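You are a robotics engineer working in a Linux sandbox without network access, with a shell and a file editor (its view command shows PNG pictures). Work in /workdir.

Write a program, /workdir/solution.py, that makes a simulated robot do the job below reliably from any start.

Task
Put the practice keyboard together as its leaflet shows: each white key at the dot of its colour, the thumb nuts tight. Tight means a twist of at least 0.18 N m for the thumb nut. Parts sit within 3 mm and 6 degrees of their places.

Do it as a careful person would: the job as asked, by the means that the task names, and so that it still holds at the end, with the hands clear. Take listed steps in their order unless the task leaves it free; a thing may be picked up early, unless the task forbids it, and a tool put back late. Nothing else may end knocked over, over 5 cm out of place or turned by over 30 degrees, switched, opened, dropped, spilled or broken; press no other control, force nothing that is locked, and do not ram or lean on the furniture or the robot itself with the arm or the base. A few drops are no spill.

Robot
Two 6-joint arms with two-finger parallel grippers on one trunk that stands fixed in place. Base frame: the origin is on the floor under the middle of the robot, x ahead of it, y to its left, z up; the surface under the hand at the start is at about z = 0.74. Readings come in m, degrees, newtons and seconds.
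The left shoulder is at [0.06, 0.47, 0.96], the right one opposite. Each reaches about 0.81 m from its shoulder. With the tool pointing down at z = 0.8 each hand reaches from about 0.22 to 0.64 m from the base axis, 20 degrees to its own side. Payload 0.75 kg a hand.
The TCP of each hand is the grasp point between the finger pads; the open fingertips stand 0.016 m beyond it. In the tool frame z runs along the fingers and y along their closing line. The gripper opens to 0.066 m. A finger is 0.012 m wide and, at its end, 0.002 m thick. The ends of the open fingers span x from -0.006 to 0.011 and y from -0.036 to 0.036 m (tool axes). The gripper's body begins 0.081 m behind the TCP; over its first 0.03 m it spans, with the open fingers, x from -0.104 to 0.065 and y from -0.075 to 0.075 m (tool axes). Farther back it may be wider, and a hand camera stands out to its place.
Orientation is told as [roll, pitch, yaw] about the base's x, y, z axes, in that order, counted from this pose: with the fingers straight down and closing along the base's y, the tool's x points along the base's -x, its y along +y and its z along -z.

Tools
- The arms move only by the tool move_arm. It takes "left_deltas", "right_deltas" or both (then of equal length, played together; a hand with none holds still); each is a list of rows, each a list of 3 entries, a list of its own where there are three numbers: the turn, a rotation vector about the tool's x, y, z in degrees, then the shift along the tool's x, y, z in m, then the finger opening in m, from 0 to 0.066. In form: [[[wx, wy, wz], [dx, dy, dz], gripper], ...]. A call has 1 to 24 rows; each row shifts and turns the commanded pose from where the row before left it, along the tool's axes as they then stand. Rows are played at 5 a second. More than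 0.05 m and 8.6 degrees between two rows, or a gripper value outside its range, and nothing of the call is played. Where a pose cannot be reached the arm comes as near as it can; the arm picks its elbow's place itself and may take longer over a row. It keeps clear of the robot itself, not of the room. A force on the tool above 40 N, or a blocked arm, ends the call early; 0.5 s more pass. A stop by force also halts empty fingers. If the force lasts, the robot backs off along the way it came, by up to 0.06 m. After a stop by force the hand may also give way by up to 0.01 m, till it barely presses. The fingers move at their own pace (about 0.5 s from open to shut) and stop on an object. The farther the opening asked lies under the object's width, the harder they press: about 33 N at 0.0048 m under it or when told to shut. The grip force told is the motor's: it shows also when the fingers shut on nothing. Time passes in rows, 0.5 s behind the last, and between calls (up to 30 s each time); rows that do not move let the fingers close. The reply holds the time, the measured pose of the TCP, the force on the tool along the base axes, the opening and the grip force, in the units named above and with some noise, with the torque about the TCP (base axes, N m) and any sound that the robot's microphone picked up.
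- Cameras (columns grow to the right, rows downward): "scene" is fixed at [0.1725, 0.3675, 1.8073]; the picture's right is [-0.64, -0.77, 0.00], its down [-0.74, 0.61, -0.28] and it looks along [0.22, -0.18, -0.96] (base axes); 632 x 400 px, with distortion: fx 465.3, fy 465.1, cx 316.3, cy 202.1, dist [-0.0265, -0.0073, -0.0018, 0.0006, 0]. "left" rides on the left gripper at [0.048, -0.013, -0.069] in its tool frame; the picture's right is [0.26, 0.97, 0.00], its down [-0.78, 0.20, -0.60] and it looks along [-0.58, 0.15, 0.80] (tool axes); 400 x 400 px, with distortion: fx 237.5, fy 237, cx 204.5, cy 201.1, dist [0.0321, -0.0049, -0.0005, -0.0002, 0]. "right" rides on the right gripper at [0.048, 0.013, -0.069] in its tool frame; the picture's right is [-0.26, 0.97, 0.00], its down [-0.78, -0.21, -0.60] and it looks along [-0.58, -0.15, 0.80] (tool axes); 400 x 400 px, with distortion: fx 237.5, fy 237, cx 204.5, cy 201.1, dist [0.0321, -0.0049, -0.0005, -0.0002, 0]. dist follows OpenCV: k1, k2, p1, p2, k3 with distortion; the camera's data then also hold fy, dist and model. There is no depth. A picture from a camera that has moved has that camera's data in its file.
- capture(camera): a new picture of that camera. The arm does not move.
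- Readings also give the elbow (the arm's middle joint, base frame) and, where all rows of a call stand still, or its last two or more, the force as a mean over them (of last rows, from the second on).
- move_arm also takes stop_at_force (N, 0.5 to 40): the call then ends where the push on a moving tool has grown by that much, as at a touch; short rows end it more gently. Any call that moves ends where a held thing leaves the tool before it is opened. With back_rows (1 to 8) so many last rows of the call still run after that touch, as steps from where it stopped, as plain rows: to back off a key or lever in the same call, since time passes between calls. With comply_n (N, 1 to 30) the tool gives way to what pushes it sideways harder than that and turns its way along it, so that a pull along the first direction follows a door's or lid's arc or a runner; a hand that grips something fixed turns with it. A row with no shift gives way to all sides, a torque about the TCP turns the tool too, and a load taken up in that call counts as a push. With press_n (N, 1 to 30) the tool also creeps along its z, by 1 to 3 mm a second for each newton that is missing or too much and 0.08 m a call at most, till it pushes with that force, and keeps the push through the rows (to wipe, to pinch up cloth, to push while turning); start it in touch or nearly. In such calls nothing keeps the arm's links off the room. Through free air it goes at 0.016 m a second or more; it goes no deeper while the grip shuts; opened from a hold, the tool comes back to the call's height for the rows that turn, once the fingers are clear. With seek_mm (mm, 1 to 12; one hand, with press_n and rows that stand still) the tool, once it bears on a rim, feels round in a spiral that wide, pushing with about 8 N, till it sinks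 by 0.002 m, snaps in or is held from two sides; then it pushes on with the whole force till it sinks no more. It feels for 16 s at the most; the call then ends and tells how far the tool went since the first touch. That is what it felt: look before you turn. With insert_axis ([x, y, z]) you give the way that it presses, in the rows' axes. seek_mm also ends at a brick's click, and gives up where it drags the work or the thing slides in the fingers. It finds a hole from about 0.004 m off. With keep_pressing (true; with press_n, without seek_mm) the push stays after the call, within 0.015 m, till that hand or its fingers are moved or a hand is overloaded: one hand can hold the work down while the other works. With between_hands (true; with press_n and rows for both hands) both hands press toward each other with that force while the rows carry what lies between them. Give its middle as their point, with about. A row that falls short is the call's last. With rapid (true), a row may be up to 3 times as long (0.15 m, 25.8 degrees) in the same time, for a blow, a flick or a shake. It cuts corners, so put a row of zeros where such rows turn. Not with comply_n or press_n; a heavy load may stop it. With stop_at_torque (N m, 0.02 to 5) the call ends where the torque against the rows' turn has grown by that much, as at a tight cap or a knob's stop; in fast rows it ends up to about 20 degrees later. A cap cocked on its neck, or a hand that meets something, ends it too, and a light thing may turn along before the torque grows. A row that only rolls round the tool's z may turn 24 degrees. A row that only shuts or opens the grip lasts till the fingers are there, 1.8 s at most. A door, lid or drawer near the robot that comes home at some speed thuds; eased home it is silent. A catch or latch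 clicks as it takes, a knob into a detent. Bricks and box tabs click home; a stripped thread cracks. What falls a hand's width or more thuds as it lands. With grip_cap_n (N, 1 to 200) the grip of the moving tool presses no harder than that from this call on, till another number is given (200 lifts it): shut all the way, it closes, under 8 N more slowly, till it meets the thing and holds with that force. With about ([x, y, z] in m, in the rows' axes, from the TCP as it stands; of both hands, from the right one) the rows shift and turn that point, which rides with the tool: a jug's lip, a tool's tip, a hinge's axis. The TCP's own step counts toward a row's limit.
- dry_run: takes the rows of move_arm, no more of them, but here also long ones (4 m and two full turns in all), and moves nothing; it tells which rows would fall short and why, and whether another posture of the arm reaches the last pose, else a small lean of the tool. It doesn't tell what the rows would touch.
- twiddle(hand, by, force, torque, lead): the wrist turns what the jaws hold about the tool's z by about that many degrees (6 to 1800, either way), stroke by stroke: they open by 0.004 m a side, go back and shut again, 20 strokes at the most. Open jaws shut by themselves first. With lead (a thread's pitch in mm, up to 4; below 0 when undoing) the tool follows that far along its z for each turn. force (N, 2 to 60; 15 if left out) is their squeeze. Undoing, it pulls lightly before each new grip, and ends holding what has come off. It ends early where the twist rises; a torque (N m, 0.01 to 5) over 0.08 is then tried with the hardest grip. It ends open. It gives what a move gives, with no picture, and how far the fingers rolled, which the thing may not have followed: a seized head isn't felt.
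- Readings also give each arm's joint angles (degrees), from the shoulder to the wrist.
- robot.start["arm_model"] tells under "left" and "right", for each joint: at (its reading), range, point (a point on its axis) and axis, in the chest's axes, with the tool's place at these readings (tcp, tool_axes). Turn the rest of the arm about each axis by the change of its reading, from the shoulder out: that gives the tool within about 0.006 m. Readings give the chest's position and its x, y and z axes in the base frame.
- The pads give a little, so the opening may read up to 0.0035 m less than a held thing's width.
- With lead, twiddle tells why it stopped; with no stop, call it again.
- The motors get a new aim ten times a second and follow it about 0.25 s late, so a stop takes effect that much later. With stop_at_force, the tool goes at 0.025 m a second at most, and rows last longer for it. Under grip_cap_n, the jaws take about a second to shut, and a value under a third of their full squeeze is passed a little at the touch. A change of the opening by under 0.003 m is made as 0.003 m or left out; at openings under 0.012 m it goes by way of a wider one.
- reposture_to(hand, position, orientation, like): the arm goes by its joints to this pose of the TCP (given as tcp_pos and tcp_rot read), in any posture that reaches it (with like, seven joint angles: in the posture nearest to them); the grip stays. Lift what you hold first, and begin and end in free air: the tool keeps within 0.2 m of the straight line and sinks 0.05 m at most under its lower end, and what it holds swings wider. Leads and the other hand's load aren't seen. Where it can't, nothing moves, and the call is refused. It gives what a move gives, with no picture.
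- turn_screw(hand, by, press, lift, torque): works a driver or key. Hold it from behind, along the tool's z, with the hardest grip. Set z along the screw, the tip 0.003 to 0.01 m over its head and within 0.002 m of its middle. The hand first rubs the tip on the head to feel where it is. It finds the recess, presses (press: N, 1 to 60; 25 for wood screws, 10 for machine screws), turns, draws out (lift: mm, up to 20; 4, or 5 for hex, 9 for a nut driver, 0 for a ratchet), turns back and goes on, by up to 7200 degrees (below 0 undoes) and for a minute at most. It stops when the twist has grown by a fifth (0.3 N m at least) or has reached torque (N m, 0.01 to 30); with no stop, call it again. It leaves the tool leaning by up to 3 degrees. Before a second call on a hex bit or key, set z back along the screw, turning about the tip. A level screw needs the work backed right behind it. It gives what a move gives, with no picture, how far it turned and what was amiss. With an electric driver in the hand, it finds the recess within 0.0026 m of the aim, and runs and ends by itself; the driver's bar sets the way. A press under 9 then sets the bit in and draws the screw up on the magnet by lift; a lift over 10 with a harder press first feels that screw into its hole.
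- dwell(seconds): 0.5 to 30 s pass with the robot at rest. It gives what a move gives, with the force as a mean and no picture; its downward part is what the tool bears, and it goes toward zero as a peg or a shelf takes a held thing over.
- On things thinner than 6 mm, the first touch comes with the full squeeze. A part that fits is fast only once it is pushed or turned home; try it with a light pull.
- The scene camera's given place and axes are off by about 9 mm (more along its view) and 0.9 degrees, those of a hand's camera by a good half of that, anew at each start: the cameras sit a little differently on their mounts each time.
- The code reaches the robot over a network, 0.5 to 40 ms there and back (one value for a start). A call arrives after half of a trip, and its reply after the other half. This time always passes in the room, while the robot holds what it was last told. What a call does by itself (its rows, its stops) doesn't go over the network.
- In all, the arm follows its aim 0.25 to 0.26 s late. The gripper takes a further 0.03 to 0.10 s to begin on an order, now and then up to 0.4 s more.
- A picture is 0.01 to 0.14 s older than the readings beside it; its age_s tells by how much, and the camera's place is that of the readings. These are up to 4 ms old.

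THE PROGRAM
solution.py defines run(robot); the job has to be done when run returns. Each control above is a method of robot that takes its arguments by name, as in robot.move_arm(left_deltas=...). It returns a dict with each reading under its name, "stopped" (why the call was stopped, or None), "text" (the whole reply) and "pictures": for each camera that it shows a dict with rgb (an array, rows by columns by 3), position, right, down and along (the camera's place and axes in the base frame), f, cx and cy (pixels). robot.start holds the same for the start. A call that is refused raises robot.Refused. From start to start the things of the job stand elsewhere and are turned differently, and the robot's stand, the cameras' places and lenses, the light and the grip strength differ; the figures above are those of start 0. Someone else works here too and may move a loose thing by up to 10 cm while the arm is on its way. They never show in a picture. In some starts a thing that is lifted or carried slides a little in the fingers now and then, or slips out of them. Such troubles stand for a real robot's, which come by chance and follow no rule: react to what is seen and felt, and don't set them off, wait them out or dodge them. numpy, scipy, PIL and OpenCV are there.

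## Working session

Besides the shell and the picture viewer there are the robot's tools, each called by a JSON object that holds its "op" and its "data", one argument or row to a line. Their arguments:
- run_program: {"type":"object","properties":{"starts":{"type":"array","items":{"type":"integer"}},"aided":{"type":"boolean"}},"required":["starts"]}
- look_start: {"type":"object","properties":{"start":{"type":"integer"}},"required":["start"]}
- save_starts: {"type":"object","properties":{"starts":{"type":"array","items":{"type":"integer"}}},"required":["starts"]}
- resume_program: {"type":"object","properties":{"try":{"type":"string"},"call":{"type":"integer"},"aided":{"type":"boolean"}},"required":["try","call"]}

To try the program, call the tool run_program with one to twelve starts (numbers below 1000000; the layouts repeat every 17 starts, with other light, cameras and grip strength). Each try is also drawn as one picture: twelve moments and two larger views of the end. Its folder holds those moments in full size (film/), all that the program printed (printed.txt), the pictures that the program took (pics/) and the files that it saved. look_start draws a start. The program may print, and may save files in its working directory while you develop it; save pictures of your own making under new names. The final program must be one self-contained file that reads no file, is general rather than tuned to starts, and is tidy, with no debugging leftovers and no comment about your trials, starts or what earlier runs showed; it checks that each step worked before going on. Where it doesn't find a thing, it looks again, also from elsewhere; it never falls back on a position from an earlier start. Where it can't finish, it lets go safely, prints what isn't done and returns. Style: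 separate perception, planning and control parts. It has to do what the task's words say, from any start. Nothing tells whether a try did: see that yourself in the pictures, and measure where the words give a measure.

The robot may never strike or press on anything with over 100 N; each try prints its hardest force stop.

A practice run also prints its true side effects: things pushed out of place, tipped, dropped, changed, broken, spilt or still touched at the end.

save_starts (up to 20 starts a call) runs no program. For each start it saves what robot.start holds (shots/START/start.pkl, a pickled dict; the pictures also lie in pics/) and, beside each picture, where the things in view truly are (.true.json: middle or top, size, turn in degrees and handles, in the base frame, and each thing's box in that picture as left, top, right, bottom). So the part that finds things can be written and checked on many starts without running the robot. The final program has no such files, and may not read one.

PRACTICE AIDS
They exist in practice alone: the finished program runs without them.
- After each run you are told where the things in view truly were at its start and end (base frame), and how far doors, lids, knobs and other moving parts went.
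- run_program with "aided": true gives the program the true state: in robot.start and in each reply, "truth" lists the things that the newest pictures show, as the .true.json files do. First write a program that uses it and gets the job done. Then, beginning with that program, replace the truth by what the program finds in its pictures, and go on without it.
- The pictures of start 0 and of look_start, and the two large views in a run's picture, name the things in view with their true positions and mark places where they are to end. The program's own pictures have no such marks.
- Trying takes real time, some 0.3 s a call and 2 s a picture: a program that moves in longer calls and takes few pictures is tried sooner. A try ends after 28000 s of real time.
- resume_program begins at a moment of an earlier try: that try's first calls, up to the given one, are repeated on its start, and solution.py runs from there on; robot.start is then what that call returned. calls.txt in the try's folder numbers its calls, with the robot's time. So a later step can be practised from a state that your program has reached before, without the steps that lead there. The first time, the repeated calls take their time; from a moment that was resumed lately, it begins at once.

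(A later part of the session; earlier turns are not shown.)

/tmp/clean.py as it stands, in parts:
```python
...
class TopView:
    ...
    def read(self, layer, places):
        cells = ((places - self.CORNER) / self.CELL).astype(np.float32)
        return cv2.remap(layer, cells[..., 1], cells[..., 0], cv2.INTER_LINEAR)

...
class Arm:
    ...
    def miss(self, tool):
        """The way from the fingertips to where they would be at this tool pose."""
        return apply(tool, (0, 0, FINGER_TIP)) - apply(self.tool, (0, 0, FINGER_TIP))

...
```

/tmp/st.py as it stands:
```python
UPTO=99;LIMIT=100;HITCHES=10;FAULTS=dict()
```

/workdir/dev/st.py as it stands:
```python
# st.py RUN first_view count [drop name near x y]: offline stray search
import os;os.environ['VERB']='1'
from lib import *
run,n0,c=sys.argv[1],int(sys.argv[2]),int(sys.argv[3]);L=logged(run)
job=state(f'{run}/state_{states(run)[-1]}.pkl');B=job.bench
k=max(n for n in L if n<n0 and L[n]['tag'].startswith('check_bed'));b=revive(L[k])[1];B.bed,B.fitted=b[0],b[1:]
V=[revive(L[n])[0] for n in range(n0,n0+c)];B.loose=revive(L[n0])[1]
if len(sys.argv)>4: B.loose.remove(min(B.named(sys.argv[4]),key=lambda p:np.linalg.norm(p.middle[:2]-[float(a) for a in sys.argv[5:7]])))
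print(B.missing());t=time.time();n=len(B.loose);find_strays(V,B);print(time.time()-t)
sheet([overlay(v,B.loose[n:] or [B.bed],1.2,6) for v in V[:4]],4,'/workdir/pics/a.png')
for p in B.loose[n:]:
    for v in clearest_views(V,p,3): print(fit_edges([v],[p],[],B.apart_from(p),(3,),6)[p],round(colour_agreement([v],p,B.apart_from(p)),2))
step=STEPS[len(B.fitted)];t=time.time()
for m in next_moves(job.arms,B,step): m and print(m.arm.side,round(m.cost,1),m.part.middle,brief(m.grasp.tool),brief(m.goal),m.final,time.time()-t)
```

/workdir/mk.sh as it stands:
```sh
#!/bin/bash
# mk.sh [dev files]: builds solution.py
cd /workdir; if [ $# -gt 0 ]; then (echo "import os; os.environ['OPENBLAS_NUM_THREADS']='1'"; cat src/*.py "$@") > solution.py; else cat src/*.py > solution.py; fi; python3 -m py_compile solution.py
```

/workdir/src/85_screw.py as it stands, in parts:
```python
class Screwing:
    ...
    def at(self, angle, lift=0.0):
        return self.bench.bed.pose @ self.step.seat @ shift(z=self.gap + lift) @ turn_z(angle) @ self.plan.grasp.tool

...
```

```bash
cd /workdir && cat src/85_screw.py && cat src/70_arm.py
```

```text
class Screwing:
    """Runs a thumb nut down its stud stroke by stroke, and tightens it."""

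    # Twists in N m: one that a running nut doesn't take, and one that is over 0.18 beyond the doubt of a reading.
    STIFF, TIGHT = 0.12, 0.22

    def __init__(self, lookout, nut, step):
        self.lookout, self.bench, self.nut, self.step = lookout, lookout.bench, nut, step
        self.plan = best_stroke(lookout.arms, self.bench, step)
        if not self.plan:
            raise Trouble("no hand can turn the nut")
        self.arm, self.angle, self.running = self.plan.arm, self.plan.first, []
        trace("SCREW", self.arm.side, brief(self.plan.grasp.tool), round(self.plan.first / DEG), round(self.plan.last / DEG))

    @property
    def gap(self):
        """How high the nut was last seen over the rail."""
        return (inverse(self.bench.bed.pose @ self.step.seat) @ self.nut.pose)[2, 3]

    def at(self, angle, lift=0.0):
        return self.bench.bed.pose @ self.step.seat @ shift(z=self.gap + lift) @ turn_z(angle) @ self.plan.grasp.tool

    def turn(self, to, gripping):
        """Takes the hand round the stud."""
        angles = np.linspace(self.angle, to, int(abs(to - self.angle) / (8.1 * DEG)) + 2)[1:]
        self.angle, self.arm.opening = to, 0 if gripping else self.plan.grasp.width + 14
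        if not self.arm.steer([self.at(angle, -0.7 * gripping) for angle in angles], gripping):
            raise Trouble("the hand does not get round the nut")

    def drive(self, by):
        """Turns the nut clockwise. Returns the twist on it: what is read beyond the wrist's own friction there."""
        self.turn(max(self.angle - by, self.plan.last), gripping=True)
        if abs(self.arm.width - self.plan.grasp.width) > 4:
            raise Trouble("the fingers have lost the nut")
        reading = self.arm.twist / -self.plan.grasp.tool[2, 2]
        friction = [0.05] + [read for angle, read in self.running if abs(angle - self.angle) < 40 * DEG]
        twist = reading - np.median(friction)
        if twist < self.STIFF and by > 10 * DEG:
            self.running.append((self.angle, reading))
        trace("  turn", round(by / DEG), round(twist, 2), round(reading, 2), round(self.arm.width, 1), self.arm.miss(self.at(self.angle)).round(1))
        return twist

    def stroke(self, stiff):
        """Grips the nut, turns it as far as the arm goes or till it holds, and goes back. Returns the greatest twist.

        Pads that slip round a tight nut catch on its ribs, so a stiff nut is felt in short steps from rib to rib.
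        """
        twists, steps_left = [], 8
        while steps_left and self.angle > self.plan.last + 3 * DEG:
            feeling = bool(twists) and (stiff or max(twists) > self.STIFF)
            twists.append(self.drive((4.3 if feeling else 22 if stiff else 37) * DEG))
            steps_left -= feeling
            if feeling and max(twists) > self.TIGHT and np.linalg.norm(self.arm.miss(self.at(self.angle))[:2]) > 3.5:
                break
        self.turn(self.plan.first, gripping=False)
        return max(twists)

    def tighten(self):
        """Returns once the nut is down and has twice held against enough twist."""
        arm, held, idle, twist = self.arm, 0, 0.0, 0.0
        arm.opening = self.plan.grasp.width + 14
        self.lookout.send(arm, above(arm.kinematics, self.at(self.angle), 28))
        self.lookout.sight_nut(arm, self.nut)
        mark = self.gap
        while held < 2 or self.gap > 0.7 * THREAD_LENGTH:
            if idle > 3:
                raise Trouble("the nut does not go down tight")
            if not (arm.near(self.at(self.angle), 1.8) or arm.settle(self.at(self.angle), 1.8)):
                raise Trouble("the fingers do not get down to the nut")
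            twist = self.stroke(stiff=twist > self.STIFF)
            held = (held + (twist > self.TIGHT)) * (twist > self.STIFF)
            self.lookout.sight_nut(arm, self.nut, felt=True)
            idle += (self.plan.first - self.plan.last) / (2 * np.pi)
            if self.gap < mark - THREAD_PITCH / 3:
                mark, idle = self.gap, 0.0
            trace("stroke", round(twist, 2), "gap", round(self.gap, 2))
        arm.lift(40)
# ======================================================================
# Control: moving a soft, sticky arm precisely
# ======================================================================

class Servo:
    """Keeps track of the aim that an arm's motors follow, and learns how far the joints lag behind it."""

    # Each joint's usual lag in degrees: by the arm's weight, by friction, and by friction under that weight.
    USUAL = np.array([(0, 0.16, 0), (-1.51, 0.33, 0.85), (-0.26, 0.36, 0),
                      (-0.39, 0.14, 0), (-0.16, 0.2, 0), (0, 0.18, 0)])
    SCATTER = np.array([0.07, 0.22, 0.35, 0.14, 0.28, 0.19])
    AIM_SPREAD = np.array([8, 8, 8, DEG, DEG, DEG])

    def __init__(self, kinematics, joints):
        self.kinematics, self.weights = kinematics, self.USUAL.copy()
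        self.doubt = np.diag(np.r_[np.zeros(6), 0.05 + 0.1 * np.abs(self.USUAL).ravel()] ** 2)
        self.aim, self.pivot, self.surprised = None, None, False
        self.restart(kinematics.forward(joints))

    def restart(self, aim):
        """Takes the aim to be about at this pose."""
        self.aim, self.pivot = aim, shift(*aim[:3, 3])
        self.doubt = block_diag(np.diag(self.AIM_SPREAD ** 2), self.doubt[6:, 6:])

    def rows(self, start, end):
        """Turns and shifts, as finely as the robot takes them, that bring the aim from one posture to another."""
        twist = to_twist(inverse(self.aim) @ self.kinematics.forward(end))
        if np.linalg.norm(twist[:3]) > 49 or np.linalg.norm(twist[3:]) > 8.4 * DEG:
            return self.rows(start, (start + end) / 2) + self.rows((start + end) / 2, end)
        way, turn = twist[:3].round(1), (twist[3:] / DEG).round(1)
        self.aim = rigid(self.aim @ from_twist(np.r_[way, turn * DEG]))
        return [[turn.tolist(), (way / 1000).tolist()]]

    def _nudged(self, joints):
        return [self.kinematics.forward(joints + nudge) for nudge in 1e-3 * np.eye(6)]

    def _causes(self, joints, step):
        heights = [apply(tool, (0, 0, -100))[2] for tool in [self.kinematics.forward(joints)] + self._nudged(joints)]
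        levers = (heights[0] - heights[1:]) / (1, 0.5, 0.3, 0.1, 0.1, 1)
        way = np.clip(step / (0.05 * DEG), -1, 1)
        return np.column_stack([levers, way, way * np.abs(levers)])

    def lead(self, joints, step):
        """How far ahead of the joints the aim has to be for them to make a step."""
        return (self._causes(joints, step) * self.weights).sum(1) * DEG

    def learn(self, joints, step, miss):
        """A Kalman update of the aim and of the lags, from how far a free move fell short of some joint angles."""
        back = inverse(self.kinematics.forward(joints)) @ self.pivot
        jacobian = np.column_stack([to_twist(inverse(self.pivot) @ tool @ back) for tool in self._nudged(joints)]) * 1e3
        design = np.hstack([np.linalg.pinv(jacobian) / DEG, block_diag(*self._causes(joints, step))])
        spread = design @ self.doubt @ design.T + np.diag(self.SCATTER ** 2)
        self.surprised = miss @ np.linalg.solve(spread, miss) > 45 * DEG ** 2
        if not self.surprised:
            gain = np.linalg.solve(spread, design @ self.doubt).T
            change = gain @ miss / DEG
            self.doubt -= gain @ spread @ gain.T
            self.doubt[:6, :6] += np.diag((self.AIM_SPREAD / 100) ** 2)
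            self.weights += change[6:].reshape(self.weights.shape)
            self.aim = self.pivot @ from_twist(-change[:6]) @ inverse(self.pivot) @ self.aim


class Arm:
    """Moves one arm by its joints, leading each by as much as its friction holds it back."""

    def __init__(self, robot, side):
        self.robot, self.side = robot, side
        self.kinematics = Kinematics(robot.start["arm_model"][side], robot.start["chest position"])
        self.correction = np.eye(4)
        self.opening = self.last_opening = WIDE_OPEN
        self._read(robot.start)
        self.command, self.servo = self.joints.copy(), Servo(self.kinematics, self.joints)
        camera = View.told_pose(robot.start["pictures"][side])
        self.kinematics.told_mount = inverse(self.kinematics.forward(self.joints)) @ camera
        cast = View(robot.start["pictures"][side], self.kinematics, self.joints, None).finger_colour()
        self.gain = np.float32((1, 1, 0.96) / cast)
        self.held, self.hold, self.errand = None, None, None
        self.mishaps = collections.Counter()

    def _read(self, reply):
        self.reply = reply
        rotation = Rotation.from_euler("xyz", reply[self.side + "_tcp_rot"], degrees=True).as_matrix()
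        told = pose(rotation, 1000 * np.array(reply[self.side + "_tcp_pos"])) @ FINGERS_DOWN
        coarse = np.delete(reply[self.side + "_joint angles"], 2) * self.kinematics.signs * DEG
        fine = self.kinematics.backward(told)
        self.joints = fine if fine is not None and np.abs(fine - coarse).max() < DEG else coarse
        self.width = 1000 * reply[self.side + "_grip_width"]

    @property
    def tool(self):
        return self.correction @ self.kinematics.tool(self.joints)

    @property
    def holding(self):
        return self.held is not None and self.width > 6

    @property
    def twist(self):
        """The torque in N m against a clockwise roll of the hand, with the wrist's own friction."""
        return -np.dot(self.reply[self.side + "_wrist_torque"], self.kinematics.forward(self.joints)[:3, 2])

    def solve(self, tool):
        return self.kinematics.joints(inverse(self.correction) @ tool)

    def _send(self, commands):
        moves = [] if commands and self.opening == self.last_opening else [[[0, 0, 0], [0, 0, 0]]]
        for command in commands:
            moves += self.servo.rows(self.command, command)
            self.command = command
        rows, self.last_opening = [move + [self.opening / 1000] for move in moves], self.opening
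        for first in range(0, len(rows), 24):
            self._read(self.robot.move_arm(**{self.side + "_deltas": rows[first:first + 24]}))
            if self.reply["stopped"] or "out of reach" in self.reply["text"]:
                self.command = self.joints.copy()
                self.servo.restart(self.kinematics.forward(self.joints))
                return False
        return True

    def follow(self, path, touching=False):
        """Goes through joint readings, one a row. Returns whether nothing stopped it."""
        steps = np.diff([self.joints, *path], axis=0)
        leads = np.array([self.servo.lead(joints, step) for joints, step in zip(path, steps)])
        if not self._send([self.joints + leads[0]] + list(path + leads)):
            return False
        if not touching:
            self.servo.learn(path[-1], steps[-1], wrap(path[-1] - self.joints))
        return True

    def steer(self, tools, touching=False):
        """Goes through tool poses, one a row, but more slowly where the elbow has far to go."""
        path = [self.solve(tool) for tool in tools]
        if any(joints is None for joints in path) or np.abs(np.diff([self.joints, *path], axis=0)).max() > 40 * DEG:
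            return False
        legs = [np.linspace(a, b, 2 + int(abs(b - a)[2] / (4 * DEG)))[1:] for a, b in zip([self.joints, *path], path)]
        return self.follow(list(np.concatenate(legs)), touching)

    def sweep(self, *stations):
        """Goes smoothly through stations in joint space."""
        path = np.concatenate([np.linspace(a, b, 12) for a, b in zip([self.joints, *stations], stations)])
        tools = [self.kinematics.forward(joints) for joints in path]
        twists = np.array([to_twist(inverse(a) @ b) for a, b in zip(tools, tools[1:])])
        rows = np.max([np.linalg.norm(twists[:, :3], axis=1) / 36, np.linalg.norm(twists[:, 3:], axis=1) / (7.5 * DEG),
                       np.abs(np.diff(path[:, 2])) / (10 * DEG)], 0)
        progress = np.r_[0, np.cumsum(rows + 1e-9)]
        pace = np.cumsum(np.r_[0.4, np.ones(int(progress[-1])), 0.5, 0.15])
        marks = pace / pace[-1] * progress[-1]
        arrived = self.follow(list(np.column_stack([np.interp(marks, progress, column) for column in path.T])))
        if self.servo.surprised:
            self.servo.restart(self.servo.aim)
        return arrived

    def glide(self, tool, step=12.0, touching=False):
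        """Goes straight to a tool pose, in rows of about `step` mm that get shorter toward the end."""
        start = self.tool
        twist = to_twist(inverse(start) @ tool)
        count = int(max(np.linalg.norm(twist[:3]) / step, np.linalg.norm(twist[3:]) / (4 * DEG)) * 1.4) + 1
        return self.steer([blend(start, tool, 1 - (1 - k / count) ** 1.6) for k in range(1, count + 1)], touching)

    def miss(self, tool):
        """The way from the fingertips to where they would be at this tool pose."""
        return apply(tool, (0, 0, FINGER_TIP)) - apply(self.tool, (0, 0, FINGER_TIP))

    @property
    def scatter(self):
        """By about how many mm the hand's height is a matter of chance; the more, the straighter the elbow."""
        return np.interp(self.joints[2] / DEG, (34, 60), (3.6, 1.0))

    def held_up(self, tool):
        """Whether the hand stands so much higher than a tool pose that something must be in its way."""
        return self.miss(tool)[2] < -2 - 1.5 * self.scatter

    def near(self, tool, sideways, times=1.0):
        return np.linalg.norm(self.miss(tool) / (sideways, sideways, 1.5 + self.scatter / 2)) < times

    def settle(self, tool, sideways, step=8.0):
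        """Goes to a tool pose, and tries again if it comes to rest too far off. Returns whether it is about there."""
        for _ in range(3):
            if not self.glide(tool, step) or self.miss(tool)[2] < -9:
                return False
            if self.near(tool, sideways):
                break
        return self.near(tool, sideways, 2.5)

    def descend(self, tool, height):
        """Goes down to a tool pose from a height over it in short steps, but stops where something bears the hand."""
        for up in np.arange(height, -1, -7):
            if not self.glide(shift(z=up) @ tool, 4 + 8 * (up == height), True) or self.held_up(shift(z=up + 3) @ tool):
                break

    def lift(self, height, step=12.0):
        """Goes straight up, and in toward the shoulder where the reach ends."""
        start = self.tool
        straight = next((up for up in np.arange(height, 0, -5) if self.solve(shift(z=up) @ start) is not None), 0)
        if straight > 0:
            self.glide(shift(z=straight) @ start, step)
        if straight < height:
            self.sweep(raised(self.kinematics, self.joints, height - straight))

    def grip(self, opening):
        self.opening = float(np.clip(opening, 0, WIDE_OPEN))
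        self._send([])

    def travel(self, joints, ceiling):
        """Goes to a far posture, over everything that is lower than the ceiling."""
        load = apply(self.hold, self.held.shape.corners) if self.held else np.zeros((0, 3))
        self.correction = np.eye(4)
        return self.sweep(*way_over(self.kinematics, self.joints, joints, load, ceiling))

    def picture(self):
        """A new view of this hand's camera. If the arm has crept on since its last move, it is read anew first."""
        picture = self.robot.capture(camera=self.side)["pictures"][self.side]
        expected = self.kinematics.forward(self.joints) @ self.kinematics.told_mount
        if np.linalg.norm((View.told_pose(picture) - expected)[:3, 3]) > 4:
            trace("CREPT", (View.told_pose(picture) - expected)[:3, 3].round(1))
            self._send([])
            picture = self.robot.capture(camera=self.side)["pictures"][self.side]
        view = View(picture, self.kinematics, self.joints, self.gain)
        view.pose = self.correction @ view.pose
        view.hide_fingers(self.width)
        return view

    def trust(self, view):
        """Takes the hand to be where the fit of its newest view says."""
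        self.correction = view.pose @ inverse(self.kinematics.camera(view.joints))

    @property
    def parked(self):
        return self.kinematics.backward(shift(330, 0.9 * self.kinematics.shoulder[1], 1010) @ FINGERS_DOWN)
```

```bash
cd /workdir && python3 - <<'E'
import re
p='src/85_screw.py'
s=open(p).read()
s=s.replace("if feeling and max(twists) > self.TIGHT and np.linalg.norm(self.arm.miss(self.at(self.angle))[:2]) > 3.5:","if feeling and np.linalg.norm(self.arm.miss(self.at(self.angle))[:2]) > 3.5:")
open(p,'w').write(s)
E
cp -r src old/src_ctx12a; cat dev/full.sh; cat dev/h.py; cat dev/final.py | head -60; df -h /workdir /tmp | cat
```

```text
#!/bin/bash
# full.sh UPTO LIMIT_MINUTES [HITCHES] [FAULTS]: builds solution.py with the harness for whole tries
cd /workdir; echo "UPTO=$1;LIMIT=$2;HITCHES=${3:-4};FAULTS=${4:-dict()}" > /tmp/st.py && ./mk.sh dev/h.py /tmp/st.py; date

# ---------------- development harness
import pickle,time,traceback
np.set_printoptions(precision=2,suppress=True,linewidth=220)
exec(open('/workdir/dev/draw.py').read())
class Counted:
    n=0;hitches=0;clock=0;views=0
    def __init__(s,r): s.r=r;s.start=r.start;s.Refused=r.Refused
    def __getattr__(s,k):
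        def f(**a):
            if time.time()-T0>60*globals().get('LIMIT',20) or os.path.exists('/tmp/stop'): trace('TIME LIMIT');raise Enough
            Counted.n+=1;d=getattr(s.r,k)(**a);Counted.clock=d.get('clock',Counted.clock)
            odd=[l for l in d['text'].split('\n') if any(w in l.lower() for w in('sound','heard','thud','click','stop','reach','left the','slip','crack')) and 'so far' not in l]
            if k!='capture' and (odd or d.get('stopped')): trace('  !',k,d.get('stopped'),' / '.join(odd)[:400])
            return d
        return f
def trace(*a):
    Counted.hitches+=a[0]=='HITCH'
    with open('trace.txt','a') as f: print('%d %.0fs'%(Counted.n,Counted.clock),*a,file=f)
def trace_views(views,bodies,tag):
    for v in views: trace_view(v,bodies,tag,v is views[0])
def trace_view(view,bodies,tag,say=True):
    Counted.views+=1;say and trace('v%d'%Counted.views,tag)
    with open('views.pkl','ab') as f: pickle.dump(dict(n=Counted.views,tag=tag,png=cv2.imencode('.png',view.rgb)[1],free=np.packbits(view.free),v={k:getattr(view,k) for k in('gain','joints','focal','centre','distortion','pose')},kin=dict(view.kinematics.__dict__),bodies=[(b.name,b.pose) for b in bodies]),f)
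def save_state(arms,bench,tag):
    trace('STATE',tag,'real %.0f cpu %.0f rss %.0f'%(time.time()-T0,time.process_time(),resource.getrusage(0).ru_maxrss/1e3))
    pickle.dump(dict(arms=[(a.kinematics.__dict__,{k:getattr(a,k) for k in('gain','command','opening','last_opening','joints','width')}|dict(servo={k:v for k,v in a.servo.__dict__.items() if k!='kinematics'})) for a in arms],bed=bench.bed.pose,mat=bench.mat,loose=[(p.name,p.pose) for p in bench.loose],fitted=[(p.name,p.pose) for p in bench.fitted],tight=len(bench.tight)),open('state_%d.pkl'%Counted.n,'wb'))
def load_state(robot,path):
    D=pickle.load(open('/workdir/runs/'+path,'rb'));Counted.n=int(path.split('_')[-1][:-4]);robot.start=pickle.load(open('/workdir/shots/0/start.pkl','rb'))
    job=Assembly(robot);b=job.bench
    for a,(k,d) in zip(job.arms,D['arms']): a.kinematics.__dict__.update(k);s=d.pop('servo',{});a.__dict__.update(d);a.servo.restart(a.kinematics.forward(a.command));a.servo.__dict__.update(s)
    b.bed=Part('bed',D['bed']);b.mat=D['mat'];b.loose=[Part(*p) for p in D['loose']];b.fitted=[Part(*p) for p in D['fitted']];b.tight=b.fitted[15:15+D.get('tight',0)]
    return job
import resource
T0=time.time();_run=run
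class Enough(Exception): pass
def _saving(f):
    def g(s,step):
        save_state(s.arms,s.bench,f.__name__+' '+step.name)
        done=len(s.bench.fitted)+len(s.bench.tight)
        if done>getattr(Counted,'done',-1): Counted.done=done;Counted.hitches=0
        if done>=globals().get('UPTO',99) or Counted.hitches>=globals().get('HITCHES',4): print('dev stop at',step.name);raise Enough
        return f(s,step)
    g.__name__=f.__name__;return g
Assembly.fit=_saving(Assembly.fit);Assembly.tighten=_saving(Assembly.tighten)
def run(robot):
    global print
    robot=Counted(robot);say=__builtins__['print'] if isinstance(__builtins__,dict) else __builtins__.print
    def print(*a,**k):
        if k or not a[0].startswith('Hitch'): say(*a,**k)
    try:
        if 'STATE' in globals(): job=load_state(robot,STATE);job.work();job.attempt(job.inspect);job.clear_hands();job.report()
        else: _run(robot)
    except Enough: pass
    except Exception: trace('CRASH',traceback.format_exc());print(traceback.format_exc()[-500:])
    trace('END','real %.0f cpu %.0f'%(time.time()-T0,time.process_time()))
_follow=Arm.follow
def _logged_follow(s,path,touching=False,**o):
    q0=s.joints.copy();ok=_follow(s,path,touching,**o)
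    with open('moves.txt','a') as f: print(Counted.n,s.side[0],len(path),'T'*touching,ok,'SURPRISE'*int(s.servo.surprised and not touching),'q',(s.joints/DEG).round(),'dq',((path[-1]-(path[-2] if len(path)>1 else q0))/DEG).round(2),'err',((s.joints-path[-1])/DEG).round(2),'miss',(s.kinematics.forward(path[-1])-s.kinematics.forward(s.joints))[:3,3].round(1),s.reply[s.side+'_ft_force'],s.reply[s.side+'_wrist_torque'],round(s.width,1),file=f)
    with open('moves.pkl','ab') as f: pickle.dump((Counted.n,s.side,ok,touching,s.held and s.held.name,q0,path[-2] if len(path)>1 else q0,path[-1],s.command,s.joints,len(path)),f)
    return ok
Arm.follow=_logged_follow
import random
START=int(os.getcwd().split('start')[-1]) if 'start' in os.getcwd() else 0
_rng=random.Random(START);_travel=Arm.travel;_dropped=collections.Counter()
def _faulty_travel(s,joints,ceiling):
    F=globals().get('FAULTS',{}).get(START,{})
    if s.held and s.holding and _dropped[s.held.kind]<F.get(s.held.kind,(0,0))[1] and _rng.random()<F[s.held.kind][0]:
        _dropped[s.held.kind]+=1
        s.correction=np.eye(4);st=way_over(s.kinematics,s.joints,joints,apply(s.hold,s.held.shape.corners),ceiling);u=_rng.uniform(0.1,1)
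        s.sweep(st[0],st[0]+u*(st[1]-st[0]));trace('INJECT',s.held.name,round(u,2),brief(s.tool));s.grip(s.width+6);s.grip(0);return False
    return _travel(s,joints,ceiling)
Arm.travel=_faulty_travel
"""Builds the clean solution (to the given path) and lints it."""
import ast,glob,re,sys,builtins,collections,symtable
out=sys.argv[1] if len(sys.argv)>1 else '/tmp/clean.py'
parts=[]
for f in sorted(glob.glob('/workdir/src/*.py')):
    s=open(f).read();L=s.split('\n');drop=set()
    for n in ast.walk(ast.parse(s)):
        if isinstance(n,ast.Expr) and isinstance(n.value,ast.Call) and getattr(n.value.func,'id','').startswith('trace'):
            drop|=set(range(n.lineno-1,n.end_lineno))
    for i,l in enumerate(L):
        if i not in drop and len(l)>120: print('long',f[13:],i+1,len(l))
    parts.append('\n'.join(l for i,l in enumerate(L) if i not in drop).strip('\n'))
s='\n\n\n'.join(parts)+'\n'
s=re.sub(r'\n{4,}','\n\n\n',s)
open(out,'w').write(s)
T=ast.parse(s)
top=symtable.symtable(s,'x','exec');G={x.get_name() for x in top.get_symbols() if x.is_assigned() or x.is_imported() or x.is_namespace()}
def walk(t):
    for x in t.get_symbols():
        if x.is_global() and x.is_referenced() and x.get_name() not in G and not hasattr(builtins,x.get_name()): print('UNDEFINED',t.get_name(),x.get_name())
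    for c in t.get_children(): walk(c)
walk(top)
for fn in ast.walk(T):
    if isinstance(fn,ast.FunctionDef):
        st={n.id for n in ast.walk(fn) if isinstance(n,ast.Name) and isinstance(n.ctx,ast.Store)}|{a.arg for a in fn.args.args}
        ld={n.id for n in ast.walk(fn) if isinstance(n,ast.Name) and isinstance(n.ctx,ast.Load)}
        for v in st-ld-{'_','self'}: print('unused local',fn.name,v)
loads=collections.Counter([n.id for n in ast.walk(T) if isinstance(n,ast.Name) and isinstance(n.ctx,ast.Load)]+[n.attr for n in ast.walk(T) if isinstance(n,ast.Attribute) and isinstance(n.ctx,ast.Load)])
for name in G|{n.name for n in ast.walk(T) if isinstance(n,ast.FunctionDef)}|{n.attr for n in ast.walk(T) if isinstance(n,ast.Attribute) and isinstance(n.ctx,ast.Store)}:
    if not loads[name] and name not in('run','__init__'): print('unused',name)
print(len(s.split('\n')),'lines')
Filesystem      Size  Used Avail Use% Mounted on
/dev/vda        252G  2.1G   80G   3% /
/dev/vda        252G  2.1G   80G   3% /
```

```bash
cd /workdir && rm -f /tmp/stop; dev/full.sh 99 125 12 && python3 -c "import ast;ast.parse(open('solution.py').read())"
```

```text
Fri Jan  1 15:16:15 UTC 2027
```

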